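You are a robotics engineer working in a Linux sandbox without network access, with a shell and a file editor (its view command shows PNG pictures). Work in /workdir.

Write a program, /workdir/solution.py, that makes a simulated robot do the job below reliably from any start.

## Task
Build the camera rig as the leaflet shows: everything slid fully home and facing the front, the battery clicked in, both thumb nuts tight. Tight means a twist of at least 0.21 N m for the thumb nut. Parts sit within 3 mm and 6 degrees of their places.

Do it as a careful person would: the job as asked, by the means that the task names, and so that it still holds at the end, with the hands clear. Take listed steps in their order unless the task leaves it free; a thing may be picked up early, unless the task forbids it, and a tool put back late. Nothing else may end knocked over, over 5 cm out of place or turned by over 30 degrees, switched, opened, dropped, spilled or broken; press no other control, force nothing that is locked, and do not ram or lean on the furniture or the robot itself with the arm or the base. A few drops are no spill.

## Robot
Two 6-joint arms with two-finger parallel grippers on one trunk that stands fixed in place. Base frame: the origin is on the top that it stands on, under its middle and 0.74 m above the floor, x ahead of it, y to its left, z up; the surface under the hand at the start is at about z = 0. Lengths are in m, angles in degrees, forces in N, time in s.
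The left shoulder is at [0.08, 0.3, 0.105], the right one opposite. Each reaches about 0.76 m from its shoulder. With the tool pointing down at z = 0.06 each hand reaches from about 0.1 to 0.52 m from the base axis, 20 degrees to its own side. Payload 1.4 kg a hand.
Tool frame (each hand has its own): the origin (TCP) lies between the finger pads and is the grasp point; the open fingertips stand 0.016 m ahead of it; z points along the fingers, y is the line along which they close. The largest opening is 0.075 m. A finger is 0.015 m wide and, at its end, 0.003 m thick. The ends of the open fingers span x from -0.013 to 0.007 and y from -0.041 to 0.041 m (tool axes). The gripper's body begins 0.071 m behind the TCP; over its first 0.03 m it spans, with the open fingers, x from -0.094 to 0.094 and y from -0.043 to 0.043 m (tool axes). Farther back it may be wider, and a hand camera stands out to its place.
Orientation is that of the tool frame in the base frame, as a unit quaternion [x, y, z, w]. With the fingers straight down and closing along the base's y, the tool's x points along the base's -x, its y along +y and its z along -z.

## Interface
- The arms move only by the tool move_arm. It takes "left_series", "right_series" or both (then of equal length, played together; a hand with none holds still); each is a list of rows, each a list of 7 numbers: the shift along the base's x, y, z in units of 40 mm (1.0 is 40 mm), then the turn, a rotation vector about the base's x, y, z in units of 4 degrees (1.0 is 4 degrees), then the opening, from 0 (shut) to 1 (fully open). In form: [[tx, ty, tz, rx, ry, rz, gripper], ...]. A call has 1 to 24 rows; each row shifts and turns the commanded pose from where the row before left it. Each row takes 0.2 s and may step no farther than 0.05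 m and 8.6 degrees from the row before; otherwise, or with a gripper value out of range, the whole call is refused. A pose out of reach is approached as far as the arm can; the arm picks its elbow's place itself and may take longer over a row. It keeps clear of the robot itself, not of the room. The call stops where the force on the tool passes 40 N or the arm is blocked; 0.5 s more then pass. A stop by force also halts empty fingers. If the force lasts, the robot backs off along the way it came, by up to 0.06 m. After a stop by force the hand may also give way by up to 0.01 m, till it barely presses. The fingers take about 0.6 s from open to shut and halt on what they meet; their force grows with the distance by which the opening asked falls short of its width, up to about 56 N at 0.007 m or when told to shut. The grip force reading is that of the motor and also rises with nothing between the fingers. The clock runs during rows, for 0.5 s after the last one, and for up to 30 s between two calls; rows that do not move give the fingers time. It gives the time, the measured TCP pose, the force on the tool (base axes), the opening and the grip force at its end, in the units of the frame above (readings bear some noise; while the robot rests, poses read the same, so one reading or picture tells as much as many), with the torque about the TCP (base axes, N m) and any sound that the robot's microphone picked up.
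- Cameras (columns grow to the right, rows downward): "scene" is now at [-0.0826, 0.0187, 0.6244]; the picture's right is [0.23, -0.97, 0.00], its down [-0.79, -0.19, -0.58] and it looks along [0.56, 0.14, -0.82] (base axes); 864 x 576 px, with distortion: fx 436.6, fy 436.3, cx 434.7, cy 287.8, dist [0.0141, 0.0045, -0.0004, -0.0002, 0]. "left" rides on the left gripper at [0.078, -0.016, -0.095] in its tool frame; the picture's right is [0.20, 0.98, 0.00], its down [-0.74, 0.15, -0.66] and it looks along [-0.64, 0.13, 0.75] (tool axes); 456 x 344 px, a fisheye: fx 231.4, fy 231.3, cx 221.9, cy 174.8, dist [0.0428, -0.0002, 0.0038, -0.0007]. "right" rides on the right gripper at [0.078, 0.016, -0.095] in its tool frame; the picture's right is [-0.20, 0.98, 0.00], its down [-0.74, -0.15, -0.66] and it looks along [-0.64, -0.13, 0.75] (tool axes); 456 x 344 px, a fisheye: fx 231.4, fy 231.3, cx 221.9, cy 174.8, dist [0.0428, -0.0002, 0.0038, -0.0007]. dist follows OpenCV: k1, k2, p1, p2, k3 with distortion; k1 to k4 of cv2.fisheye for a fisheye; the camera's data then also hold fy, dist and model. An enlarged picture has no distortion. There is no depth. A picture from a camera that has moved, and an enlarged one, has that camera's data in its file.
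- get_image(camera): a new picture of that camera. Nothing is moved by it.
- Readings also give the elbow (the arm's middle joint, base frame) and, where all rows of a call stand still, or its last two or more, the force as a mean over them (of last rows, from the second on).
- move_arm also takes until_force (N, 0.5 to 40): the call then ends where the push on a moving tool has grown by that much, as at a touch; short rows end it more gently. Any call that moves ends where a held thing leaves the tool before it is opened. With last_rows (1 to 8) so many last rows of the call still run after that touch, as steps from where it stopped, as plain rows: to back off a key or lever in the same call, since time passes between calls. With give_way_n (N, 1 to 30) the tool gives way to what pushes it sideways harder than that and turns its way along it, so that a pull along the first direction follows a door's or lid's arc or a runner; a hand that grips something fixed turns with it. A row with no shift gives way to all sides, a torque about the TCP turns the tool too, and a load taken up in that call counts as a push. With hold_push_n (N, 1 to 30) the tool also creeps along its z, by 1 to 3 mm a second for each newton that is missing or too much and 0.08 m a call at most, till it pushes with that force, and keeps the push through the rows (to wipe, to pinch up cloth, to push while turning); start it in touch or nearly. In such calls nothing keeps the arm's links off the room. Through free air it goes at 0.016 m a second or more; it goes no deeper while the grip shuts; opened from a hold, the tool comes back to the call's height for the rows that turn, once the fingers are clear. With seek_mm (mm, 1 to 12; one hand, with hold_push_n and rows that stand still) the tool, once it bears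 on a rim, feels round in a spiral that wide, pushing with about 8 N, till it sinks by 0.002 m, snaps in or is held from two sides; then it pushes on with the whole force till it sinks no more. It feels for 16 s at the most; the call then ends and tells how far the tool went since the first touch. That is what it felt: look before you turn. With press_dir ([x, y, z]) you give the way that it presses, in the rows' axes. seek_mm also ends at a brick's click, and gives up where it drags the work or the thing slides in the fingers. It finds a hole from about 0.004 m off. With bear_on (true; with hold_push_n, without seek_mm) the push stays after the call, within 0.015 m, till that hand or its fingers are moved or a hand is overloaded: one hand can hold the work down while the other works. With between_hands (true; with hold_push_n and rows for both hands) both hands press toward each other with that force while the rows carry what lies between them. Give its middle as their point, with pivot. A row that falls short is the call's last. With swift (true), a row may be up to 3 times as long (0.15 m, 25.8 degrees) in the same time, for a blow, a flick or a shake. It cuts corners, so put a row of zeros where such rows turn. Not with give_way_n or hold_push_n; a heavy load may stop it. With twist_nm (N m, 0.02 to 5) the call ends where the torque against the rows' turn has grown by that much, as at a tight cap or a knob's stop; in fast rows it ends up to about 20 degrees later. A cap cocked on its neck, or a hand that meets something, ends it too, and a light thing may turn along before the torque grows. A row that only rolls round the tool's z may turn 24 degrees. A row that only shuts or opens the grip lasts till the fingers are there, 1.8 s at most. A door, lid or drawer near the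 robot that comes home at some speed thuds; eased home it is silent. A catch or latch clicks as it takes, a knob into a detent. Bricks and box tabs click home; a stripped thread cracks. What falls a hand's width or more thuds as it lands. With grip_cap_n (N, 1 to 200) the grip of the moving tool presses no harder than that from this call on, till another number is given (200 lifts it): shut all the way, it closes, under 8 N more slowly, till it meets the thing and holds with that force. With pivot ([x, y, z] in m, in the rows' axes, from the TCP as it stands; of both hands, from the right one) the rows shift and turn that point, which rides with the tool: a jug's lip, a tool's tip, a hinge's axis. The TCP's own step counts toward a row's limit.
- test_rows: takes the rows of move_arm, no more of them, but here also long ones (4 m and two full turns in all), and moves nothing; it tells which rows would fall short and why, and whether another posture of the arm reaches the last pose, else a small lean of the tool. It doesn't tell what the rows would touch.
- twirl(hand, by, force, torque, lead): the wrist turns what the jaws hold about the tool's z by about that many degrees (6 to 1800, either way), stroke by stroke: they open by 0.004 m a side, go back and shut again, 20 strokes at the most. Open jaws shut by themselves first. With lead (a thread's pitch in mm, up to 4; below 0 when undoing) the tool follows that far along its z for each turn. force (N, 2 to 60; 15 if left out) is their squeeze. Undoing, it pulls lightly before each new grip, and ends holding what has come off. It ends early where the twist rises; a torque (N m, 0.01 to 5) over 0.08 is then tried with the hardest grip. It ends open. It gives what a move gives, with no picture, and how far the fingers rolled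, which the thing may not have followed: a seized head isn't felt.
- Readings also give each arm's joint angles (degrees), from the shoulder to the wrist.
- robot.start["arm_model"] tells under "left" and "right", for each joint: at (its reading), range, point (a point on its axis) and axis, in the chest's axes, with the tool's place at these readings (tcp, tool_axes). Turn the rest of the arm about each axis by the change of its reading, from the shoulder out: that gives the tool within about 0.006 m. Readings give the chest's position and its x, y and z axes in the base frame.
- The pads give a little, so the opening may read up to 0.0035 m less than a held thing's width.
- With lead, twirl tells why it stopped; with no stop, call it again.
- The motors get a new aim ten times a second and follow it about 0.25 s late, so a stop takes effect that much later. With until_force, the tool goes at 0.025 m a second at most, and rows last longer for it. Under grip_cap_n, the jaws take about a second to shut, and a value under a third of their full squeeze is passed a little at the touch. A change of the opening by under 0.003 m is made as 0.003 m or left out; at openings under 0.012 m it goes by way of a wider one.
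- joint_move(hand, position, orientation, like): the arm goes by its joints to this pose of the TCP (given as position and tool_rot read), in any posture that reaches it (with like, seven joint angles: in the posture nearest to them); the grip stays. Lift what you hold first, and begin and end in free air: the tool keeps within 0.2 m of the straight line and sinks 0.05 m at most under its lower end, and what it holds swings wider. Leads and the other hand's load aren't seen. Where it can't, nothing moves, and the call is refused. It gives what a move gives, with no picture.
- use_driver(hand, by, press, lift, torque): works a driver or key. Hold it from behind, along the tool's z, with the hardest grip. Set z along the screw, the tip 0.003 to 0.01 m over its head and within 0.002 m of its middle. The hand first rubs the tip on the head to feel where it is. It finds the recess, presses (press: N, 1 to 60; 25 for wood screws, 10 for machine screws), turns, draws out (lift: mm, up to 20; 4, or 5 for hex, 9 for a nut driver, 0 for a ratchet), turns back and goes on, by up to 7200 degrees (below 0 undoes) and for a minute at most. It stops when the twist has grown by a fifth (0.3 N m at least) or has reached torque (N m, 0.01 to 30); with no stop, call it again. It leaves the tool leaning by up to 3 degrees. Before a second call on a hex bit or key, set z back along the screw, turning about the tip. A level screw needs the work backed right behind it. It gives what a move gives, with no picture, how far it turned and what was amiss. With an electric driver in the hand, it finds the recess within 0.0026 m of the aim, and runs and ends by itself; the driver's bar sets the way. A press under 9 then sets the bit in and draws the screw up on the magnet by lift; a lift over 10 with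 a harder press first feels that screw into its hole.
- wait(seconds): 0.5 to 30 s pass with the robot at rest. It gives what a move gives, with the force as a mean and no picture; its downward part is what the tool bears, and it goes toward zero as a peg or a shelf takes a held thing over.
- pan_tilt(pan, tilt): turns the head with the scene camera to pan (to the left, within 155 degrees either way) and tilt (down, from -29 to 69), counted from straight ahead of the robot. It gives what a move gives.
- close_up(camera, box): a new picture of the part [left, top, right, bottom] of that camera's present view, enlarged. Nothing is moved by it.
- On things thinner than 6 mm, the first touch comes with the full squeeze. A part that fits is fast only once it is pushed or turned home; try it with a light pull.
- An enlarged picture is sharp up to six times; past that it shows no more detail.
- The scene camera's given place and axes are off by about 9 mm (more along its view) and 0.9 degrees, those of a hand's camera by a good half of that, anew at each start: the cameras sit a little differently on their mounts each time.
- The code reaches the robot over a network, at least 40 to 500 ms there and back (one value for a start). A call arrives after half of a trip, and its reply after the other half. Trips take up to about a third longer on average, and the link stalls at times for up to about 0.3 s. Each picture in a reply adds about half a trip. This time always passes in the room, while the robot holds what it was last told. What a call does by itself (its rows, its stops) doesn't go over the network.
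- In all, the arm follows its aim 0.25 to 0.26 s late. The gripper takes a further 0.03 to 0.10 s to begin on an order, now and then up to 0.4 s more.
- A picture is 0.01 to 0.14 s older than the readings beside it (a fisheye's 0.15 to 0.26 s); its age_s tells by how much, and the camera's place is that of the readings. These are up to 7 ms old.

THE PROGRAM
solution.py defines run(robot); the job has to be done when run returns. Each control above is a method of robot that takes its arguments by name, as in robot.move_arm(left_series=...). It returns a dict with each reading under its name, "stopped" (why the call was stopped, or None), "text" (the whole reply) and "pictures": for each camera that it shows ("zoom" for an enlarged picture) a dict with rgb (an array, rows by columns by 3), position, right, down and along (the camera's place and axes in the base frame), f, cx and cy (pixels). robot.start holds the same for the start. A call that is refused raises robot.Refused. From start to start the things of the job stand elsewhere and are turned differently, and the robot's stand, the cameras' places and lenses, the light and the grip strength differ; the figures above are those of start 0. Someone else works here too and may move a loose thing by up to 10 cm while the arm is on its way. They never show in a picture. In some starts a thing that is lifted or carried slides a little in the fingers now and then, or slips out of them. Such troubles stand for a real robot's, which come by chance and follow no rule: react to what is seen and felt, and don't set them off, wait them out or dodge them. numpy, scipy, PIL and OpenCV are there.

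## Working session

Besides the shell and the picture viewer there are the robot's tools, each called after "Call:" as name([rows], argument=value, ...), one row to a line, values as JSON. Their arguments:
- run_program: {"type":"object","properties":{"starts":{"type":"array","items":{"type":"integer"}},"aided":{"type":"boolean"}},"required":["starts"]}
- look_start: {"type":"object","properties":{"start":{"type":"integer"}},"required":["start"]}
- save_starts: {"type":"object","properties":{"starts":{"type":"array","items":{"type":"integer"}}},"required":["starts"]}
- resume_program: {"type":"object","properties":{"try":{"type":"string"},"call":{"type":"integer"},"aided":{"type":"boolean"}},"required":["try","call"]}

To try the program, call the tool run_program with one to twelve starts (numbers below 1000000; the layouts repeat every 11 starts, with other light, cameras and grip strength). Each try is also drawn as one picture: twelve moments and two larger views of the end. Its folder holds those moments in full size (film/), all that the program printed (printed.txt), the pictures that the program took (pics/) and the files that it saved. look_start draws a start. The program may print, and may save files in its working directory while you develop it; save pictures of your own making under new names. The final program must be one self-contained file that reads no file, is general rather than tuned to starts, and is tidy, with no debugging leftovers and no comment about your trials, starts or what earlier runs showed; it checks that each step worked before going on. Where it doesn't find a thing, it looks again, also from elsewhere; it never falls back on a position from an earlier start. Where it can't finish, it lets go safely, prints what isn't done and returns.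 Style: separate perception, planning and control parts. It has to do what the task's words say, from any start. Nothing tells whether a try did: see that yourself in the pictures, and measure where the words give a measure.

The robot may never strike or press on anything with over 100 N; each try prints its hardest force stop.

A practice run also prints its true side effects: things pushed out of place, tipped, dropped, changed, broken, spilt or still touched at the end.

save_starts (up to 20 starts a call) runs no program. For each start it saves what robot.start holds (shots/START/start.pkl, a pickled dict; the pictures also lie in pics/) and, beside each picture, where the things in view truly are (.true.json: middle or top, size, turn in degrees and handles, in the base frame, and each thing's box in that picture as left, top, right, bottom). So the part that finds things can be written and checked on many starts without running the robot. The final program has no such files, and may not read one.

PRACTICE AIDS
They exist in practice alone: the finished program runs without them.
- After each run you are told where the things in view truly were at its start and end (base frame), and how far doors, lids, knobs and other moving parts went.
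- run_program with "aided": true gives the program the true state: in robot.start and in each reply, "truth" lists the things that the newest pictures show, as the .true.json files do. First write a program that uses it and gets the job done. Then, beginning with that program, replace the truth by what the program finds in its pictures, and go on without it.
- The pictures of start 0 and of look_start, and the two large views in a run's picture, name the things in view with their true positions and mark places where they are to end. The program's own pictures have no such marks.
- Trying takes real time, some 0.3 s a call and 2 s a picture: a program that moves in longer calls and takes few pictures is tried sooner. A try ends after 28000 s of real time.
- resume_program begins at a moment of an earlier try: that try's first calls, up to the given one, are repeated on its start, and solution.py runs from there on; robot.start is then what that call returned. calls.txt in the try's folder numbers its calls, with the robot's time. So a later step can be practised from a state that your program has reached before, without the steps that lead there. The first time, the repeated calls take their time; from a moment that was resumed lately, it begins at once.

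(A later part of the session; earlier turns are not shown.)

```bash
cd /workdir && ls runs | tail -8; cat dev/m10.py; cat dev/hooks.py; cat dev/build.py; cat dev/lg.sh
```

```text
073_start124
073_start125
073_start128
073_start130
073_start131
074_start104
075_start104
076_start105
class Stop(BaseException): pass
_fit = Job.fit
def _f(s, joint, tol):
    if s.fitting is None and (s.done or ['start'])[-1] not in s.__dict__.setdefault('saved', []):
        s.saved.append((s.done or ['start'])[-1]); save(s, s.saved[-1])
        if CFG.get('until') == s.saved[-1]: raise Stop
    say('=====', joint.name, f'cpu {time.process_time():.0f}', time.strftime('%H:%M:%S'))
    if s.world.setbacks > CFG.get('setbacks', 99): raise Stop
    _fit(s, joint, tol)
Job.fit = _f
def run(robot):
    global ROBOT
    ROBOT = Counted(robot)
    if 'state' in CFG: job = load('/workdir/runs/' + CFG['state'])
    else:
        if robot.start.get('truth'): TRUE.extend(layout_of(robot))
        job = Job(ROBOT)
    JOB.append(job)
    if 'depth' in CFG: job.handler.cradle_depth = CFG['depth'] * MM
    try:
        if 'state' in CFG: job.scout.start = lambda: None
        if CFG.get('until') == 'found':
            job.persist(job.scout.start, 1); job.persist(lambda: job.scout.find_missing(8), 1); say('END', [f'{b.kind[:4]} {off(b.kind, b.pose())} c{b.certainty:.0f}' for b in job.world.known()], 'MISSING', [b.kind for b in job.world.missing()])
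        else: job.run()
    except Stop: pass
    say('FINISHED', job.done, f'cpu {time.process_time():.0f}', time.strftime('%H:%M:%S'))


# ---- development hooks ----
import pickle, io, os, sys, time, json
np.set_printoptions(precision=2, suppress=True, linewidth=200)
class Counted:
    def __init__(s, robot, n=0): s.r = robot; s.n = n; s.start = robot.start; s.Refused = robot.Refused; s.truth = {}; s.last = None
    def __getattr__(s, name):
        f = getattr(s.r, name)
        def g(**k):
            r = f(**k); s.n += 1; s.last = r
            if r.get('truth'): s.truth = r['truth']
            if name != 'close_up' and name != 'get_image':
                t = r.get('text', '')
                extra = [l for l in t.split('\n') if any(w in l.lower() for w in ('sound', 'heard', 'click', 'thud', 'slip', 'short'))]
                if extra: say('   text:', ' | '.join(extra)[:300])
            return r
        return g
ROBOT = None
LOG = open('log.txt', 'w')
def fmt(a):
    if isinstance(a, np.ndarray) and a.shape == (6,): return '[' + ' '.join(f'{v:.1f}' for v in a / spread_of(1, 1)) + ']'
    if isinstance(a, (float, np.floating)): return f'{a:.4g}'
    return str(a)
def say(*a): LOG.write(f'{ROBOT.n if ROBOT else 0} ' + ' '.join(map(fmt, a)) + '\n'); LOG.flush()
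def spy(cls, name, after):
    f = getattr(cls, name) if isinstance(cls, type) else globals()[name]
    def g(*a, **k):
        r = f(*a, **k); t = after(r, *a, **k)
        if t is not None: say(f'  {name}', *t)
        return r
    if isinstance(cls, type): setattr(cls, name, g)
    else: globals()[name] = g
def mis(s):
    a, b, c = s.misfit(); return f'short {a/MM:.1f} beside {b/MM:.1f} turn {c/DEG:.1f}'
def frc(s): return np.round(s.host.pose()[:3, :3].T @ s.driver.force, 0)
def tiperr(s): return np.round((apply(s.body.pose_in(s.host), s.tips) - apply(s.joint.at(0), s.tips)) / MM, 1).tolist()
for _c in (Fitting, Shoeing): spy(_c, 'goes_in', lambda r, s, a: (a, r, tiperr(s), frc(s), f'w {s.arm.width/MM:.1f}'))
spy(Fitting, 'approach', lambda r, s: (tiperr(s), 'doubt', np.sqrt(np.diag(s.body.doubt(s.host)))))
spy(Fitting, 'wiggle', lambda r, s, *a: (float(a[0]), mis(s), frc(s), f'w {s.arm.width/MM:.1f}'))
spy(Fitting, 'slide_to', lambda r, s, *a: ('   ', mis(s), frc(s)))
spy(Fitting, 'advance', lambda r, s: (mis(s),))
spy(Sleeving, 'sight', lambda r, s, c: (s.joint.name, r, mis(s), f'askew {s.askew()/MM:.1f}'))
spy(Fitting, 'sight', lambda r, s, c: (s.joint.name, r, mis(s)))
spy(Fitting, 'has_shifted', lambda r, s: (r,) if r else None)
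spy(Fitting, 'regrasp', lambda r, s, *a: (mis(s), f'w {s.arm.width/MM:.1f}'))
spy(Screwing, 'twist', lambda r, s, a: (f'{r:.2f} h {s.short()/MM:.1f} w {s.arm.width/MM:.1f}',))
spy(Driver, 'home_in', lambda r, s, g, o, m, *t: (f'{m()/MM:.2f}',))
spy(Handler, 'reach', lambda r, s, b, h, *a: (pose_twist(inv(b.pose() @ h.tool()) @ h.arm.tool.pose()),))
spy(Handler, 'seize', lambda r, s, b, h, *a: None if b.joint else (f'{h.arm.width/MM:.1f}/{h.grasp.pinch.width}', ROBOT.last[h.arm.hand + '_grasp_force']))
spy(Handler, 'check_load', lambda r, s, a: (pose_twist(inv(a.load.grasp.pads()) @ inv(a.load.local) @ pose(a.load.grasp.pinch.contact())),))
def describe(leg):
    if leg is None: return 'NONE'
    T = leg.body.pose() @ leg.pick.tool()
    return f"{leg.body.kind} {leg.pick.arm.hand[0]}{leg.pick.grasp.pinch.centre}{'S'*leg.pick.grasp.skewed}{np.arccos(-T[2,2])/DEG:.0f}deg cost {leg.cost:.1f} " + ('PASS' if leg.taker else 'seat' if leg.goal is None else f'put {leg.goal[:2,3].round(2)}')
spy(None, 'plan_leg', lambda r, *a: (describe(r),))
spy(None, 'plan_stroke', lambda r, *a: (r and (r[0].hand, round(np.arccos(-r[1].tool[2, 2]) / DEG), 6 * len(r[2]) - 6),))
_learn = Driver.learn
def _l(s, start):
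    with open('follow.pkl', 'ab') as f: pickle.dump(dict(hand=s.arm.hand, start=start, q=s.arm.q, miss=s.command - s.lean * s.friction - s.bearing(s.arm.q) - s.arm.q, lean=s.lean.copy(), friction=s.friction.copy(), load=s.arm.load and s.arm.load.kind), f)
    _learn(s, start)
Driver.learn = _l
spy(Driver, 'has_lost_load', lambda r, s, look: ('ALARM', r, f'w {s.arm.width/MM:.1f}') if look else None)
spy(World, 'look_at_load', lambda r, s, a: None if r else ('NOT SEEN',))
_send = Driver.send
def _sd(s, commands, **o):
    c0 = s.command
    try: _send(s, commands, **o)
    except Trouble as t:
        if 'stopped' in str(t): say('   SEND from', np.round(c0 / DEG).tolist(), 'to', np.round(commands[-1] / DEG).tolist(), len(commands), 'at', np.round(s.arm.q / DEG).tolist(), s.force)
        raise
Driver.send = _sd
_tr = Trouble.__init__
def _t(s, *a): _tr(s, *a); say('TROUBLE', *a)
Trouble.__init__ = _t
SHARED = {**{'M' + k: v for k, v in MODELS.items()}, **{'H' + k: v for k, v in HANDLINGS.items()}}
class P(pickle.Pickler):
    def persistent_id(s, o):
        if isinstance(o, Counted): return 'robot'
        if isinstance(o, type) and globals().get(o.__name__) is o and o.__module__ == World.__module__: return 'C' + o.__name__
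        if isinstance(o, (Model, Handling)): return next(k for k, v in SHARED.items() if v is o)
class U(pickle.Unpickler):
    def persistent_load(s, k): return ROBOT if k == 'robot' else globals()[k[1:]] if k[0] == 'C' else SHARED[k]
Scout.__getstate__ = lambda s: {k: v for k, v in s.__dict__.items() if k != 'start'}
Finder.__getstate__ = lambda s: {**s.__dict__, 'patterns': {}}
def _gs(s): return {**s.__dict__, 'rgb': None, 'ov': None, '_levels': []}
View.__getstate__ = _gs
def save(state, tag):
    with open(f'state_{tag.replace(" ", "_")}.pkl', 'wb') as f: pickle.dump(ROBOT.n, f); P(f).dump(state)
    say('SAVED', tag)
def load(path):
    with open(path, 'rb') as f: ROBOT.n = pickle.load(f); return U(f).load()
_init = Sighting.__init__
SHOTS = [0]
def _sight(s, world, view, camera, frame, pieces, leeway=0.0):
    _init(s, world, view, camera, frame, pieces, leeway)
    s.view, s.name = view, getattr(frame, 'kind', 'tool')
    if s.length > 0 and CFG.get('draw', 1):
        cams, poses = s.fit.place(s.fit.x); s.px = Edges(view, cams[0], s.fit.models, poses, s.fit.wanted, 3, 1500).pixels
Sighting.__init__ = _sight
def _seen(s, w, view, camera, body, tell=True):
    if s.length > 0 and CFG.get('draw', 1):
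        if not hasattr(view, 'ov'): view.ov = (255 * (view.rgb[:, :, ::-1] / 255.) ** .6).astype('u1').copy(); view.n = ROBOT.n
        for x, y in np.rint(s.px).astype(int):
            if 0 <= y < view.ov.shape[0] and 0 <= x < view.ov.shape[1]: view.ov[y, x] = (255, 0, 255) if s.good else (0, 255, 255)
        cv2.imwrite(f'ov{view.n:04d}.jpg', view.ov, [1, 88])
    if s.length > 0 and tell: say('     see', camera.name[0], s.name, f'{s.score:.2f} {s.length*1e3:.0f}mm', s.fit.x, 'WIDE' * (np.ndim(s.leeway) > 0) + ('' if s.good else ' BAD' if s.shown else ' few'))
spy(World, 'best_sighting', _seen)
def _dump(s, w, view, camera, body):
    if body.kind == CFG.get('dump') and s.shown:
        with open(f'dump{ROBOT.n:04d}.pkl', 'wb') as f: pickle.dump(ROBOT.n, f); P(f).dump((w, view, camera, body, cv2.imencode('.jpg', view.rgb, [1, 97])[1]))
spy(World, 'best_sighting', _dump)
spy(Finder, 'bear_out', lambda r, s, c, b: (b.kind, 'lost' if b.astray else 'ok' if b.found_from is None else 'open'))
def kind_of(n): return {'leaflet': 'easel'}.get(n.split()[-1], n.split()[-1])
def layout_of(robot):
    tr = robot.start['truth']; tr = tr['things'] if isinstance(tr, dict) else tr
    st = next(t for t in tr if 'stand' in t['name'])
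    lay = min(LAYOUTS.values(), key=lambda l: np.linalg.norm(np.array(l[0]['centre']) - st['centre']))
    out = []
    for t in lay:
        n = kind_of(t['name']); T = flat_pose(*t['centre'][:2], t['yaw'] * DEG, .005 if n == 'filter' else 0)
        out.append((n, T @ rest(n, LYING) if t['tilt'] else T))
    return out
def truth_world(robot, w=None):
    w = w or World(robot)
    for n, T in layout_of(robot):
        b = next(b for b in w.missing() if b.kind == n); suppose(b, b.model, None, T, 1.5, 1, True); b.astray = False; b.certainty = 99; w.on_table.append(T[:2, 3])
    return w
TRUE = []
def off(kind, T):
    if not TRUE: return ''
    k = kind.replace('filled_', ''); m = MODELS[k]
    U = min((U for n, U in TRUE if n == k), key=lambda U: np.linalg.norm(apply(U, m.centre) - apply(T, m.centre)))
    d = np.linalg.norm(apply(U, m.centre) - apply(T, m.centre)) / MM; a = min(pose_gap(T @ S, U)[1] for S in symmetries_of(k)) / DEG
    return f'{"T" if d < 20 and a < 12 else "R" if d < 20 else "F"}{d:.0f}/{a:.0f}'
def _trials(r, s, body, view, camera, centre):
    if CFG.get('draw', 1) and r:
        best = max(r, key=lambda t: t.evidence).sighting; best.name = body.kind; _seen(best, s.world, view, camera, body, False)
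    return (camera.name[0], body.kind, ' '.join(f'[{off(body.kind, t.guess.pose)} g{t.guess.score:.2f} f{t.sighting.score:.2f} e{t.evidence:.0f}]' for t in r))
spy(Finder, 'trials', _trials)
spy(Finder, 'accept', lambda r, s, t, rv: (t.body.kind, off(t.body.kind, t.body.pose()), f'cert {t.body.certainty:.0f}', t.body.centre()))
spy(Finder, 'recall', lambda r, s, c, b: (b.kind, not b.astray))
spy(Finder, 'search', lambda r, s, c, *a: (c.name, 'missing', [b.kind for b in s.world.missing()], f'cpu {time.process_time():.0f}'))
spy(World, 'lose', lambda r, s, b: (b.kind,))
spy(Scout, 'go_to_lookout', lambda r, s, l: (len(l), r and r.hand, r and r.tool.pose()[:3, 3]))
spy(Scout, 'overlook', lambda r, s, b, h: (r,))
spy(Scout, 'calibrate', lambda r, s, a: (a.hand, np.round(a.links.errors[:6] / DEG, 1).tolist()))
import traceback
_persist = Job.persist
def _p(s, action, attempts):
    def act():
        try: action()
        except Trouble: raise
        except Exception: say('CRASH', traceback.format_exc()); raise
    return _persist(s, act, attempts)
Job.persist = _p
def truth_of(body):
    tr = ROBOT.truth; tr = tr['things'] if isinstance(tr, dict) else tr
    c = [t for t in tr if kind_of(t['name']) == body.kind]
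    return min(c, key=lambda t: np.linalg.norm(body.centre() - t['centre'])) if c else None
JOB = []
def presave(cls, name):
    f = getattr(cls, name)
    def g(s, *a):
        if JOB: save(JOB[0], f'{name}{ROBOT.n}')
        return f(s, *a)
    setattr(cls, name, g)
presave(Latching, 'click'); presave(Screwing, 'tighten')
spy(Driver, 'bear_down', lambda r, s, f, p: (s.arm.hand, f, (s.arm.q / DEG).round().tolist(), s.heard))
def peek(s):
    if not CFG.get('peek'): return ''
    ROBOT.get_image(camera=s.arm.hand)
    out = []
    for b in (s.body, s.host):
        t = truth_of(b); out.append(None if t is None else (np.round(np.array(t['centre']) * 1e3, 1).tolist(), t.get('yaw')))
    return f'TRUE {out} belief {(s.body.centre() * 1e3).round(1)}'
spy(Fitting, 'push', lambda r, s, *a: (peek(s),) if CFG.get('peek') else None)
spy(Sleeving, 'move_in', lambda r, s, *a: (tiperr(s), frc(s), f'w {s.arm.width/MM:.1f}'))
spy(Sleeving, 'study', lambda r, s, *a: (tiperr(s), np.sqrt(np.diag(s.body.doubt(s.host)))[:3] ))
spy(Driver, 'close_to', lambda r, s, o: (f'{o/MM:.1f} -> {s.arm.width/MM:.1f}',))
import sys,glob,json
main=sys.argv[1]; cfg=dict(a.split('=',1) for a in sys.argv[2:])
for k,v in cfg.items():
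    try: cfg[k]=eval(v)
    except Exception: pass
s=''.join(open(f).read() for f in sorted(glob.glob('src/*.py')))
s+='\nCFG = '+repr(cfg)+'\nLAYOUTS = '+repr(json.load(open('dev/layouts.json')))+'\n'+open('dev/hooks.py').read()+open(main).read()
compile(s,'solution.py','exec'); open('solution.py','w').write(s)
#!/bin/bash
for r in runs/$1*; do echo $r; grep -vE "  see.*([^DE]|D )$|SAVED|check_load|  reach|seize|slide_to${2:+|$2}" $r/log.txt | sed -E 's/ +/ /g' | cut -c1-150; done
```

```bash
cd /workdir && cat src/f_world.py; cat src/i_scout.py
```

```text
# =====================================================================================
# Perception: the arms, the cameras and the things, kept up to date by looking
# =====================================================================================

WIDEST = 0.075
BERTH = 0.02
NOWHERE = shift(z=-2)
INVENTORY = ("stand", "easel", "holder", "filter", "camera", "battery", "hood", "grip", "grip", "bar", "nut", "nut",
             "light", "microphone", "windshield")


def tool_reading(reply, hand):
    return pose(reply[hand + "_position"], Rotation.from_quat(reply[hand + "_tool_rot"]).as_matrix())


class Camera(Frame):
    """A camera on its mount; `wide` is a full picture of it, which tells its lens."""

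    def __init__(self, belief, name, parent, local, deviations, wide):
        super().__init__(belief, parent, local, deviations)
        self.name, self.wide = name, wide

    def pixels(self, points):
        return self.wide.project(apply(inv(self.pose()), points))

    def sees(self, point, border=10):
        return apply(inv(self.pose()), point)[2] > 0.03 and bool(self.wide.shows(self.pixels(point), border))

    def window(self, centre, radius):
        """The box in the full picture round a ball, or None if that takes about the whole picture."""
        size = self.wide.size
        pixels = self.pixels(centre + radius * np.vstack([self.pose()[:3, :2].T, -self.pose()[:3, :2].T]))
        shape = size / size[1] if self.name == "scene" else np.ones(2)
        half = max((np.ptp(pixels, axis=0) / shape).max(), size[1] / 7) * shape / 2
        if half[1] > 0.42 * size[1]:
            return None
        middle = np.clip((pixels.min(0) + pixels.max(0)) / 2, half + 1, size - half - 1)
        return [int(round(v)) for v in (*(middle - half), *(middle + half))]


class Arm:
    """What is known of one arm. Its readings place the TCP best in the middle of its field, pointing down."""

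    ZEROED_AT = np.array([0, 25, 75, 80, 0, 0]) * DEG

    def __init__(self, belief, hand, start):
        self.hand, self.kinematics = hand, Kinematics(hand, start["arm_model"][hand])
        reading = tool_reading(start, hand)
        self.q, self.width, self.load = self.kinematics.solve(reading)[0], start[hand + "_gripper_width"], None
        self.links = Links(belief, self.kinematics, self.ZEROED_AT)
        self.tool = Slack(belief, self.links)
        self.tool.expect(None, self.kinematics.tool(self.ZEROED_AT), spread_of(2.5, 90))
        self.links.read(self.q)
        wide = View(start["pictures"][hand], hand)
        self.camera = Camera(belief, hand, self.tool, inv(reading) @ wide.given, spread_of(np.array([4, 4, 7]), 0.35), wide)

    def read(self, reply):
        q = self.kinematics.measure(reply[self.hand + "_joint angles"], tool_reading(reply, self.hand))
        self.tool.fade(stride(self.q, q))
        self.links.read(q)
        self.q, self.width = q, reply[self.hand + "_gripper_width"]
        if self.load is not None:
            self.load.pressed_to = self.width

    def true_tool(self, q):
        """Where the tool truly is at these readings."""
        return self.links.footing() @ self.kinematics.tool(q + self.links.bends(q)) @ self.tool.local

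    def posture_for(self, T, rough=False):
        """The readings at which the tool truly has this pose, and their room to the joints' ends."""
        q, room = self.kinematics.solve(inv(self.links.footing()) @ T @ inv(self.tool.local))
        q = q - (self.links.errors[:6] if rough else self.links.bends(q))
        return q, np.minimum(room, np.minimum(q - self.kinematics.low, self.kinematics.high - q).min(-1))

    def tool_for(self, T):
        """The tool's pose that gives the load this pose."""
        return T @ inv(self.load.local)

    def folded(self, swing=110):
        """The posture in which the arm is drawn in, swung so many degrees to its own side."""
        return np.array([-self.kinematics.sign * swing, -25, 100, 75, 0, 0]) * DEG

    def hand_pieces(self, width):
        """Fingers and palm in the tool's axes."""
        return [(finger, shift(y=side * width / 2)) for side, finger in zip(SIDES, FINGERS)] + [(PALMS[self.hand], np.eye(4))]

    def link_piece(self, q, berth=0.0):
        rods = [Drum(a / MM, b / MM, (radius + berth) / MM, WHITE, drawn=False)
                for (a, b), radius in zip(self.kinematics.limbs(q), Kinematics.LIMB_RADII)]
        return Model(rods), inv(self.kinematics.tool(q))

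    def fingers(self):
        return self.hand_pieces(self.width)[:2]

    def pieces(self, berth=0.0):
        return self.hand_pieces(self.width) + [self.link_piece(self.q, berth)]


class Sighting:
    """How well a frame's models fit one picture, and what that tells of its pose."""

    def __init__(self, world, view, camera, frame, pieces, leeway=0.0):
        self.camera, self.seen = camera, frame.pose_in(camera)
        belief, eye = world.belief, camera.pose()
        corners = np.vstack([apply(local, model.corners) for model, local in pieces])
        centre, radius = corners.mean(0), np.linalg.norm(np.ptp(corners, axis=0)) / 2
        self.floor, self.leeway = scatter(spread_of(0.3, 0.3 * MM / radius / DEG), pose(centre)), leeway
        slopes = frame.slopes(camera)
        prior = slopes @ belief.covariance @ slopes.T + self.floor + leeway
        follow = belief.covariance @ slopes.T @ np.linalg.inv(prior)
        stray = 2.5 * math.sqrt(np.trace(prior[:3, :3]))
        others = [(other.pose(), other.slopes(None) @ follow, parts)
                  for other, parts in world.in_line(camera, frame, apply(frame.pose(), centre), radius + stray)]
        eye_follows = camera.slopes(None) @ follow

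        def place(x):
            moved = eye @ twist_pose(eye_follows @ x)
            own = moved @ self.seen @ twist_pose(x)
            poses = [own @ local for _, local in pieces]
            for T, follows, parts in others:
                T = T @ twist_pose(follows @ x)
                poses += [T @ local for _, local in parts]
            return [moved], poses

        models = [model for model, _ in pieces + [part for *_, parts in others for part in parts]]
        fit = Fit([view], models, range(len(pieces)), place, prior).run(searches=1 + (stray > 3 * MM) + (stray > 0.02))
        self.fit, self.score, self.length = fit, fit.score, sum(fit.length.values())
        self.shown = self.length > min(0.03, 1.5 * radius)
        self.good = self.shown and self.score > 0.5
        self.evidence = (self.score - 0.65) * self.length / (6 * MM)
        sharpness = np.linalg.inv(fit.covariance)
        self.information, self.pull = sharpness - fit.prior, sharpness @ fit.x

    def beats(self, other):
        """Whether this fit, which had more leeway, is clearly the better one."""
        return self.good and self.score > max(0.7, other.score + 0.06 + 0.008 / self.length) and self.length > 0.6 * other.length

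    def believe(self, frame):
        frame.belief.covariance[frame.slots, frame.slots] += self.leeway
        blur = np.linalg.inv(np.eye(6) + self.information @ self.floor)
        frame.belief.update(frame, self.camera, self.seen, blur @ self.information, blur @ self.pull)


class World:
    """Everything on the table."""

    def __init__(self, robot):
        self.robot, self.belief, self.setbacks = robot, Belief(), 0
        self.arms = [Arm(self.belief, hand, robot.start) for hand in HANDS]
        self.bodies = [Body(self.belief, kind, NOWHERE, np.zeros(6)) for kind in INVENTORY]
        self.on_table, self.mistakes = [arm.kinematics.base[:2] for arm in self.arms], []
        wide = View(robot.start["pictures"]["scene"], "scene")
        self.neck = Frame(self.belief, None, wide.given, spread_of(0.3, 0.04))
        self.scene = Camera(self.belief, "scene", self.neck, np.eye(4), spread_of(np.array([6, 6, 12]), 0.7), wide)
        self.plates = Body(self.belief, "plates", np.eye(4), spread_of(0.3, 0.03))

    @property
    def wall(self):
        """A plane just behind the easel, past which no arm goes."""
        easel = self.the("easel")
        T = easel.pose() if easel.was_seen() else flat_pose(0.8, 0, -math.pi / 2)
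        return np.append(-T[:3, 1], T[:3, 1] @ T[:3, 3] + 0.2)

    def the(self, kind):
        return next(body for body in self.bodies if body.kind == kind)

    def known(self):
        return [body for body in self.bodies if not body.astray]

    def missing(self):
        return [body for body in self.bodies if body.astray]

    def lose(self, body):
        """Marks a thing as missed, and forgets a place that was never borne out; the filter and its holder go together."""
        pair = self.the("filter"), self.the("holder")
        together = body in pair and not pair[0].tumbled and np.linalg.norm(pair[0].centre() - pair[1].centre()) < 0.04
        mistaken = (pair[1] if together else body).found_from is not None
        for missed in pair if together else [body]:
            missed.astray, missed.found_from = True, None
            if mistaken:
                self.mistakes.append((missed.kind, missed.centre()))
                missed.place(None, NOWHERE, np.zeros(6))

    def read(self, reply):
        for arm in self.arms:
            arm.read(reply)

    def loose(self):
        return [body for body in self.known() if body.kind in HANDLINGS and body.parent is None]

    def other(self, arm):
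        return next(other for other in self.arms if other is not arm)

    def things(self, without=()):
        return [(POLE, np.eye(4))] + [(body.model, body.pose()) for body in self.bodies if body not in without]

    def obstacles(self, arm, without=()):
        """Models and poses of all that an arm has to keep off."""
        other = self.other(arm)
        return self.things([arm.load, *without]) + [(model, other.tool.pose() @ local) for model, local in other.pieces(BERTH)]

    def obstacles_when_parked(self, arm, without):
        """The same once the other arm is folded away."""
        other = self.other(arm)
        model, local = other.link_piece(other.folded(), BERTH + 0.01)
        return self.things(without) + [(model, other.true_tool(other.folded()) @ local)]

    def family(self, body):
        """A thing and all that it is fitted on, from the stand up."""
        return (self.family(body.parent) if body.parent in self.bodies else []) + [body]

    def in_view(self, camera):
        """The frames, with their pieces, that a camera may show."""
        groups = [(body, body.pieces()) for body in self.known()]
        groups += [(self.plates, [(POLE, np.eye(4))])] * (camera is not self.scene)
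        return groups + [(arm.tool, arm.fingers() if camera is arm.camera else arm.pieces()) for arm in self.arms]

    def screens(self, camera, without=None):
        """Models and poses of all that may hide something from a camera."""
        return [(model, frame.pose() @ local) for frame, pieces in self.in_view(camera) if frame is not without
                for model, local in pieces]

    def in_line(self, camera, frame, centre, radius):
        """The frames, with their pieces, that a camera sees before or behind a ball."""
        eye = camera.pose()[:3, 3]

        def cone(point, size):
            return unit(point - eye), math.asin(min(1.0, size / np.linalg.norm(point - eye)))

        axis, angle = cone(centre, radius)
        for other, pieces in self.in_view(camera):
            cones = [cone(apply(other.pose() @ local, model.centre), model.radius) for model, local in pieces]
            near = [piece for piece, (way, width) in zip(pieces, cones)
                    if width > 1.5 or math.acos(np.clip(way @ axis, -1, 1)) < angle + width]
            if near and other is not frame:
                yield other, near

    def turn_head(self, pan, tilt):
        self.read(self.robot.pan_tilt(pan=float(np.clip(pan, -150, 150)), tilt=float(np.clip(tilt, -25, 68))))
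        self.scene.wide = self.picture(self.scene)
        self.neck.place(None, self.scene.wide.given, spread_of(0.3, 0.04))
        return self.scene.wide

    def face(self, point):
        way = point - self.scene.pose()[:3, 3]
        return self.turn_head(math.atan2(point[1], point[0]) / DEG, math.atan2(-way[2], math.hypot(*way[:2])) / DEG)

    def picture(self, camera, centre=None, radius=None):
        """A new picture: the full one, or a ball enlarged."""
        if camera is self.scene and centre is not None and not camera.sees(centre, 70):
            self.face(centre)
        window = None if centre is None else camera.window(centre, radius)
        if window is None:
            return View(self.robot.get_image(camera=camera.name)["pictures"][camera.name], camera.name)
        return View(self.robot.close_up(camera=camera.name, box=window)["pictures"]["zoom"], camera.name)

    def best_sighting(self, view, camera, body):
        """Fits a thing to a picture; where it does not fit well, it may have moved a little."""
        best = Sighting(self, view, camera, body, body.pieces())
        for factor, enough in ((1.0, 1.0 if body.grasp is None else 1.2), (6.0, 0.75)):
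            if best.shown and best.score < enough:
                wider = Sighting(self, view, camera, body, body.pieces(), factor * body.play())
                best = wider if wider.beats(best) else best
        return best

    def observe(self, view, camera, body):
        sighting = self.best_sighting(view, camera, body)
        if sighting.good:
            sighting.believe(body)
        return sighting

    def look(self, camera, bodies, centre=None, radius=None):
        """Takes one picture and refines these bodies by it, one after the other."""
        view = self.picture(camera, centre, radius)
        return {body: self.observe(view, camera, body) for body in bodies}

    def picture_of(self, camera, body):
        stray = 2.5 * math.sqrt(np.linalg.eigvalsh(body.doubt(camera)[:3, :3])[-1])
        return self.picture(camera, body.centre(), body.model.radius + stray + 8 * MM)

    def look_at(self, camera, body):
        return self.observe(self.picture_of(camera, body), camera, body)

    def look_at_load(self, arm):
        """Looks how a load lies in the fingers, and tells whether it was seen. It may have swung round between the pads."""
        def evidence(angle):
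            body.local = pads @ turn(Y, angle * DEG) @ inv(pads) @ local
            sightings = [Sighting(self, view, camera, body, body.pieces(), 2 * body.play()) for camera, view in views]
            return sum(sighting.evidence for sighting in sightings if sighting.shown) + 4 * (angle == 0)

        body, local, pads = arm.load, arm.load.local, pose(arm.load.grasp.pinch.contact())
        view = self.picture_of(arm.camera, body)
        sighting = self.best_sighting(view, arm.camera, body)
        if sighting.good and sighting.score > 1.0:
            sighting.believe(body)
            return True
        middle = apply(arm.tool.pose(), pads[:3, 3])
        radius = np.linalg.norm(body.centre() - middle) + body.model.radius + 0.015
        views = [(camera, self.picture(camera, middle, radius)) for camera in (arm.camera, self.scene)]
        angle = max(range(-100, 101, 20), key=evidence)
        if evidence(angle) < 2:
            body.local = local
            return False
        if angle:
            body.loosen(spread_of([4, 0.3, 4], [1, 10, 1]), inv(body.local) @ pads)
        return any([self.observe(view, camera, body).good for camera, view in views])

    def find_mount(self, arm):
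        """Learns where a hand's camera sits from the open fingers that it shows."""
        view = self.picture(arm.camera, apply(arm.tool.pose(), [-0.005, 0, 0]), 0.058)
        sighting = Sighting(self, view, arm.camera, arm.tool, arm.fingers())
        if sighting.good:
            sighting.believe(arm.tool)
        return sighting.good


# =====================================================================================
# Control: looking about
# =====================================================================================

class Scout:
    """Moves the head and the hands' cameras about to find the things and to check on them."""

    CAUTIOUS = ((0.06, 0.13), (0.035, 0.12), (0.02, 0.1))

    def __init__(self, world, drivers):
        self.world, self.drivers, self.finder = world, drivers, Finder(world)

    def survey(self, bodies, tilt=52):
        world = self.world
        self.finder.search(world.scene, [(world.turn_head(pan, tilt), world.scene.pose()) for pan in (45, -45, 0)], bodies)

    def go_to_lookout(self, lookouts):
        """Brings a hand to the best of some lookouts that it can get to."""
        for arm, q in lookouts[:4]:
            driver = self.drivers.use(arm)
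            driver.opening = WIDEST
            if driver.way_to(q, self.CAUTIOUS) is not None:
                driver.travel(q, self.CAUTIOUS)
                return arm
        return None

    def look_at(self, body, arms, distance, gap, earlier):
        """Brings a hand to where its camera sees a thing well, from a new side."""
        points = apply(body.pose(), body.model.skin(14 * MM)[:, 0])
        arm = self.go_to_lookout(plan_lookout(self.world, arms, points, np.ones(len(points)), distance, gap, body, earlier))
        if arm is not None:
            earlier.append(arm.camera.pose()[:3, 3])
        return arm

    def look_round(self, arm, view, reach=0.5):
        """Checks the things on the table that a hand's camera shows, and searches for those that are missed."""
        world, camera = self.world, arm.camera
        distances = {body: np.linalg.norm(body.centre() - camera.pose()[:3, 3]) for body in world.known()
                     if body.parent is None and body.kind != "easel"}
        self.finder.check(view, camera, [body for body in sorted(distances, key=distances.get)
                                         if distances[body] < (reach if body.found_from is None else 0.65)])
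        if world.missing():
            self.finder.search(camera, [(view, camera.pose())], world.missing())

    def calibrate(self, arm):
        """Learns an arm's errors from how its camera sees the stand and the things round it."""
        world, stand, earlier, fitted = self.world, self.world.the("stand"), [], 0
        for _ in range(6):
            if self.look_at(stand, [arm], 0.45, 0.07 if fitted == 0 else 0.05, earlier) is None:
                continue
            view = world.picture(arm.camera)
            sighting = Sighting(world, view, arm.camera, stand, stand.pieces())
            if sighting.score > 0.75 and sighting.length > 0.6:
                sighting.believe(stand)
                self.look_round(arm, view)
                fitted += 1
                if fitted == 2:
                    break
        if not fitted:
            raise Trouble(f"the {arm.hand} hand's camera does not find the stand")

    def start(self):
        """Gets to know the cameras, the arms and the table."""
        world = self.world
        for side, arm in zip((1, -1), world.arms):
            world.find_mount(arm)
            world.look(world.scene, [world.plates], np.array([0.06, side * 0.23, 0]), 0.07)
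        landmarks = [world.the("stand"), world.the("easel")]
        self.survey(landmarks, 48)
        for arm, driver in self.drivers.items():
            driver.withdraw(max(0.0, 0.19 - arm.tool.pose()[2, 3]) * Z)
        if landmarks[0].astray:
            self.survey([body for body in landmarks if body.astray], 42)
        for driver in self.drivers.values():
            driver.park(self.CAUTIOUS)
        self.survey(world.missing())
        if landmarks[0].astray:
            raise Trouble("the stand is not to be seen")
        for arm in world.arms:
            self.calibrate(arm)

    def make_sure(self):
        """Looks from another side at each thing that has been seen from one side only."""
        world, eyes = self.world, {}
        for _ in world.bodies:
            body = next((body for body in world.known() if body.found_from is not None), None)
            if body is None:
                break
            earlier = eyes.setdefault(body, [body.found_from])
            arm = self.look_at(body, world.arms, 0.4, 0.05, earlier)
            if arm is not None:
                self.look_round(arm, world.picture(arm.camera))
            if arm is None or len(earlier) > 2:
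                body.found_from = None

    def find_missing(self, rounds):
        """Looks from place after place till nothing is missed."""
        world, earlier = self.world, []
        self.make_sure()
        for round_ in range(rounds):
            if not world.missing():
                break
            if round_ == 5:
                self.finder.unseen[:], world.mistakes = 1, []
                for body in world.missing():
                    body.tumbled = body.kind in HANDLINGS
            if round_ % 4 == 1:
                self.survey(world.missing())
            else:
                weights = self.finder.prospects() + 1e-9
                arm = self.go_to_lookout(plan_lookout(world, world.arms, Finder.FIELD, weights, 0.45, 0.05, None, earlier[-2:]))
                if arm is not None:
                    earlier.append(arm.camera.pose()[:3, 3])
                    self.look_round(arm, world.picture(arm.camera))
            self.make_sure()
        self.finder.unseen[:] = 1

    def overlook(self, body, hold):
        """Looks from above a grasp at a thing and its neighbours; tells whether all is as it was planned for."""
        world, arm, driver = self.world, hold.arm, self.drivers.use(hold.arm)
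        before = {other: other.pose() for other in world.known() if np.linalg.norm(other.centre() - body.centre()) < 0.2}
        tool = body.pose() @ hold.tool() @ shift(z=-0.05)
        driver.opening = WIDEST
        driver.travel(plan_overlook(driver.space(), tool))
        self.look_round(arm, world.picture(arm.camera), 0.35)
        earlier = [arm.camera.pose()[:3, 3]]
        for attempt in range(3):
            if body.astray or body.certainty > Finder.SURE:
                break
            looker = self.look_at(body, world.arms, 0.3, 0.03, earlier) if attempt else arm
            if looker is not None:
                self.finder.reconsider(looker.camera, body)
        body.certainty, body.found_from = 2 * Finder.SURE, None
        gaps = np.array([pose_gap(T, other.pose()) for other, T in before.items()])
        return not any(other.astray for other in before) and (gaps < [8 * MM, 8 * DEG]).all()
```

```bash
cd /workdir && grep -vE "  see.*([^DE]|D )$" runs/075_start104/log.txt | cut -c1-200 | tail -50
```

```text
832 ===== windshield cpu 0 14:40:13
832   plan_leg windshield r(0, -2, 15.5)5deg cost 5.7 seat
837   overlook True
844   reach [1.6 -0.8 2.2 -0.0 0.2 0.3]
846   has_lost_load ALARM False w 26.6
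846   close_to 26.8 -> 26.6
846   seize 26.6/31 2.9
853   check_load [3.2 -0.1 4.1 -0.0 0.2 0.1]
855   has_lost_load ALARM False w 26.6
857   has_lost_load ALARM False w 26.6
859   check_load [3.1 -0.1 4.3 -0.2 0.3 0.0]
862   study [[2.1, -61.2, 0.3]] [0. 0. 0.]
865   study [[-1.5, -48.3, 1.2]] [0. 0. 0.]
865   approach [[-1.5, -48.3, 1.2]] doubt [0.5 0.3 0.4 0.3 1.0 0.4]
869   home_in 0.22
871   study [[-0.4, -44.0, -0.5]] [0. 0. 0.]
873   has_lost_load ALARM False w 26.4
873   move_in [[-3.6, -38.0, 1.0]] [-1.  1. -1.] w 26.4
876 TROUBLE the windshield does not go on
876 ===== windshield cpu 7 14:41:31
878      see r windshield 1.04 304mm [0.5 -0.3 0.1 0.6 -0.2 -3.5] WIDE
878 TROUBLE there is no place to put the windshield down
878 ===== windshield cpu 7 14:41:33
879 TROUBLE there is no place to put the windshield down
879 ===== windshield cpu 8 14:41:35
879 FINISHED ['camera', 'battery', 'hood', 'left grip', 'right grip', 'top bar', 'left nut', 'right nut', 'light', 'microphone', 'filter'] cpu 8 14:41:35
```

```bash
cd /workdir && cat src/e_belief.py | sed -n 60,227p; cat dev/c1.py; cat dev/ed.py
```

```text
class Frame:
    """A pose that is fixed to a parent (None: the table) and is known up to a small twist."""

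    def __init__(self, belief, parent, local, deviations):
        self.belief, self.parent, self.local = belief, parent, local
        self.slots = belief.add(self, deviations)

    def pose(self):
        return self.local if self.parent is None else self.parent.pose() @ self.local

    def pose_in(self, origin):
        return self.pose() if origin is None else inv(origin.pose()) @ self.pose()

    def twists(self):
        """How the frame moves, in base axes, with each unknown of the belief."""
        twists = np.zeros((6, len(self.belief.covariance))) if self.parent is None else self.parent.twists()
        twists[:, self.slots] += adjoint(self.pose())
        return twists

    def slopes(self, origin):
        """How the frame moves against an origin, in its own axes, with each unknown."""
        return adjoint(inv(self.pose())) @ (self.twists() - (0 if origin is None else origin.twists()))

    def doubt(self, origin):
        slopes = self.slopes(origin)
        return slopes @ self.belief.covariance @ slopes.T

    def nudge(self, step):
        self.local = self.local @ twist_pose(step)

    def attach(self, parent):
        """Lets the frame move with another parent from now on."""
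        self.belief.transform(self.slots, self.slopes(parent))
        self.parent, self.local = parent, self.pose_in(parent)

    def place(self, parent, local, deviations):
        """Forgets where the frame was."""
        self.parent, self.local = parent, local
        self.belief.scale(self.slots, 0.0)
        self.loosen(deviations)

    def relabel(self, symmetry):
        """Describes the same thing by axes that are turned by one of its symmetries."""
        rows = np.zeros((6, len(self.belief.covariance)))
        rows[:, self.slots] = adjoint(inv(symmetry))
        self.belief.transform(self.slots, rows)
        self.local = self.local @ symmetry

    def loosen(self, deviations, axes=np.eye(4)):
        """Allows for an unseen motion, given about some axes within the frame."""
        self.belief.covariance[self.slots, self.slots] += scatter(deviations, axes)

    def expect(self, origin, local, deviations, axes=np.eye(4)):
        """Takes in that the frame has about this pose against an origin."""
        root = adjoint(inv(axes)) / deviations[:, None]
        self.belief.update(self, origin, local, root.T @ root, np.zeros(6))


class Links:
    """The chain of an arm. Unknown are its footing, each joint's zero, and how each bends under its load."""

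    MASSES = np.array([1.47, 0.98, 0.47, 0.4, 0.7])
    BACKLASH = 0.12 * DEG

    def __init__(self, belief, kinematics, q):
        self.kinematics, self.q, self.play = kinematics, q, 0.0
        self.base = Frame(belief, None, pose(kinematics.base, rot(-0.8 * DEG * Y)),
                          spread_of([30, 15, 15], [0.35, 0.4, 0.15]))
        self.errors = DEG * np.array([0, 0.25, 0.35, 0, 0, 0, 0, 0.045, 0.02, 0.47, 1.2, 0])
        self.slots = belief.add(self, DEG * np.array([0.4, 0.4, 0.7, 2.5, 1.4, 2.5, 0, 0.02, 0.03, 0.2, 0.3, 0.4]))

    def read(self, q):
        self.play = np.clip(self.play + q[0] - self.q[0], -self.BACKLASH, self.BACKLASH)
        self.q = q

    def gravity(self, q):
        """The torque that the arm's own weight puts on each joint."""
        points, axes, T = self.kinematics.chain(q)
        hand = T[..., :3, 3] - 0.04 * T[..., :3, 0] - 0.1 * T[..., :3, 2]
        centres = np.concatenate([(points[..., 1:4, :] + points[..., 2:5, :]) / 2, points[..., 4:5, :], hand[..., None, :]], -2)
        carried = np.triu(np.ones((6, 6)))[:, 1:] * self.MASSES * 9.81
        moment = carried @ centres - carried.sum(1)[:, None] * points
        return moment[..., 0] * axes[..., 1] - moment[..., 1] * axes[..., 0]

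    def bends(self, q):
        """True joint angles less the read ones."""
        return self.errors[:6] + self.errors[6:] * self.gravity(q)

    def footing(self):
        return self.base.pose() @ pose(-self.kinematics.base)

    def true_angles(self):
        return self.q + self.bends(self.q) - self.play * np.eye(6)[0]

    def pose(self):
        return self.footing() @ self.kinematics.tool(self.true_angles())

    def twists(self):
        points, axes, _ = self.kinematics.chain(self.true_angles())
        joints = adjoint(self.footing()) @ np.hstack([np.cross(points, axes), axes]).T
        twists = self.base.twists()
        twists[:, self.slots] += np.hstack([joints, joints * self.gravity(self.q)])
        return twists

    def nudge(self, step):
        self.errors = self.errors + step


class Slack(Frame):
    """What the chain's model leaves out; it changes as the arm moves."""

    SIZE = spread_of(1.0, 0.3)

    def __init__(self, belief, links):
        super().__init__(belief, links, np.eye(4), self.SIZE)

    def fade(self, travel):
        keep = math.exp(-travel / 0.2 - min(travel / 0.05, 0.06))
        self.local = twist_pose(keep * pose_twist(self.local))
        self.belief.scale(self.slots, keep)
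        self.loosen(self.SIZE * math.sqrt(1 - keep ** 2))


class Body(Frame):
    """One of the things. `grasp` tells how it is held and `joint` where it has been fitted.

    A thing is `astray` till it is found, and `tumbled` if it may lie in any way.
    Its `certainty` is the evidence against its facing another way.
    `found_from` is the eye that found it, till a look from another side has borne that out.
    """

    def __init__(self, belief, kind, local, deviations):
        super().__init__(belief, None, local, deviations)
        self.kind, self.model = kind, MODELS[kind]
        self.grasp, self.pressed_to, self.joint, self.setbacks = None, 0.0, None, 0
        self.astray, self.tumbled, self.certainty, self.found_from = True, False, 0.0, None

    def relabel(self, symmetry):
        super().relabel(symmetry)
        if self.grasp is not None:
            self.grasp = self.grasp._replace(tool=inv(symmetry) @ self.grasp.tool)

    def centre(self):
        return apply(self.pose(), self.model.centre)

    def pieces(self):
        """The thing's shape; foam is as flat as the fingers press it."""
        if self.grasp is None or not self.grasp.pinch.soft:
            return [(self.model, np.eye(4))]
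        axes, share = pose(self.model.centre, self.grasp.tool[:3, :3]), (self.pressed_to + 0.6 * MM) / self.grasp.width()
        return [(self.model, axes @ np.diag([1, np.clip(share, 0.4, 1), 1, 1]) @ inv(axes))]

    def level_axes(self):
        """Axes at the thing's middle that lie like those of the base."""
        return pose(self.model.centre, self.pose()[:3, :3].T)

    def was_seen(self):
        return self.centre()[2] > -0.5

    def play(self):
        """How the thing may have moved unseen: in the fingers, on its host or on the table."""
        if self.grasp is not None:
            return scatter(spread_of([4, 0.1, 4], [0.2, 7, 0.2]), self.grasp.pads())
        if self.parent is not None:
            way = 0.0 if self.joint is None else np.abs(self.joint.way)
            return scatter(spread_of(1 + 3 * way, 1.5), pose(self.model.centre))
        return scatter(spread_of([4, 4, 0.05], [0.05, 0.05, 4]), self.level_axes())
import sys; sys.path.insert(0,'/workdir/dev')
exec(open('dev/env.py').read())
import pickle, json
CFG={}; LAYOUTS=json.load(open('dev/layouts.json'))
os.chdir('/tmp'); exec(open('/workdir/dev/hooks.py').read()); os.chdir('/workdir')
class Dummy: start=None; Refused=Exception
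ROBOT=Counted(Dummy())
CFG['draw']=0
def pic_of(d): return dict(d['pic'],rgb=cv2.imdecode(d['pic']['jpg'],1))
def offline(run):
    S,D=pickle.load(open(f'runs/{run}/data.pkl','rb')); r=Dummy(); r.start=S; return Counted(r),D
def set_arms(w,d):
    for a,q,p in zip(w.arms,d['q'],d['play']):
        a.tool.fade(stride(a.q,q)); a.links.read(q); a.links.play=p; a.q=q
RUNS=[f'033_start{n}' for n in [110,*range(100,110),9]]
def _fn(fn): return fn if '/' in fn else f'src/{fn}.py'
def sub(fn, *pairs):
    fn=_fn(fn); s=open(fn).read()
    for a,b in zip(pairs[::2],pairs[1::2]):
        assert s.count(a)==1,(fn,s.count(a),a)
        s=s.replace(a,b)
    open(fn,'w').write(s)
def cut(fn,a,b,new):
    fn=_fn(fn); s=open(fn).read(); i=s.index(a); j=s.index(b,i) if b else len(s)
    open(fn,'w').write(s[:i]+new+s[j:])
```

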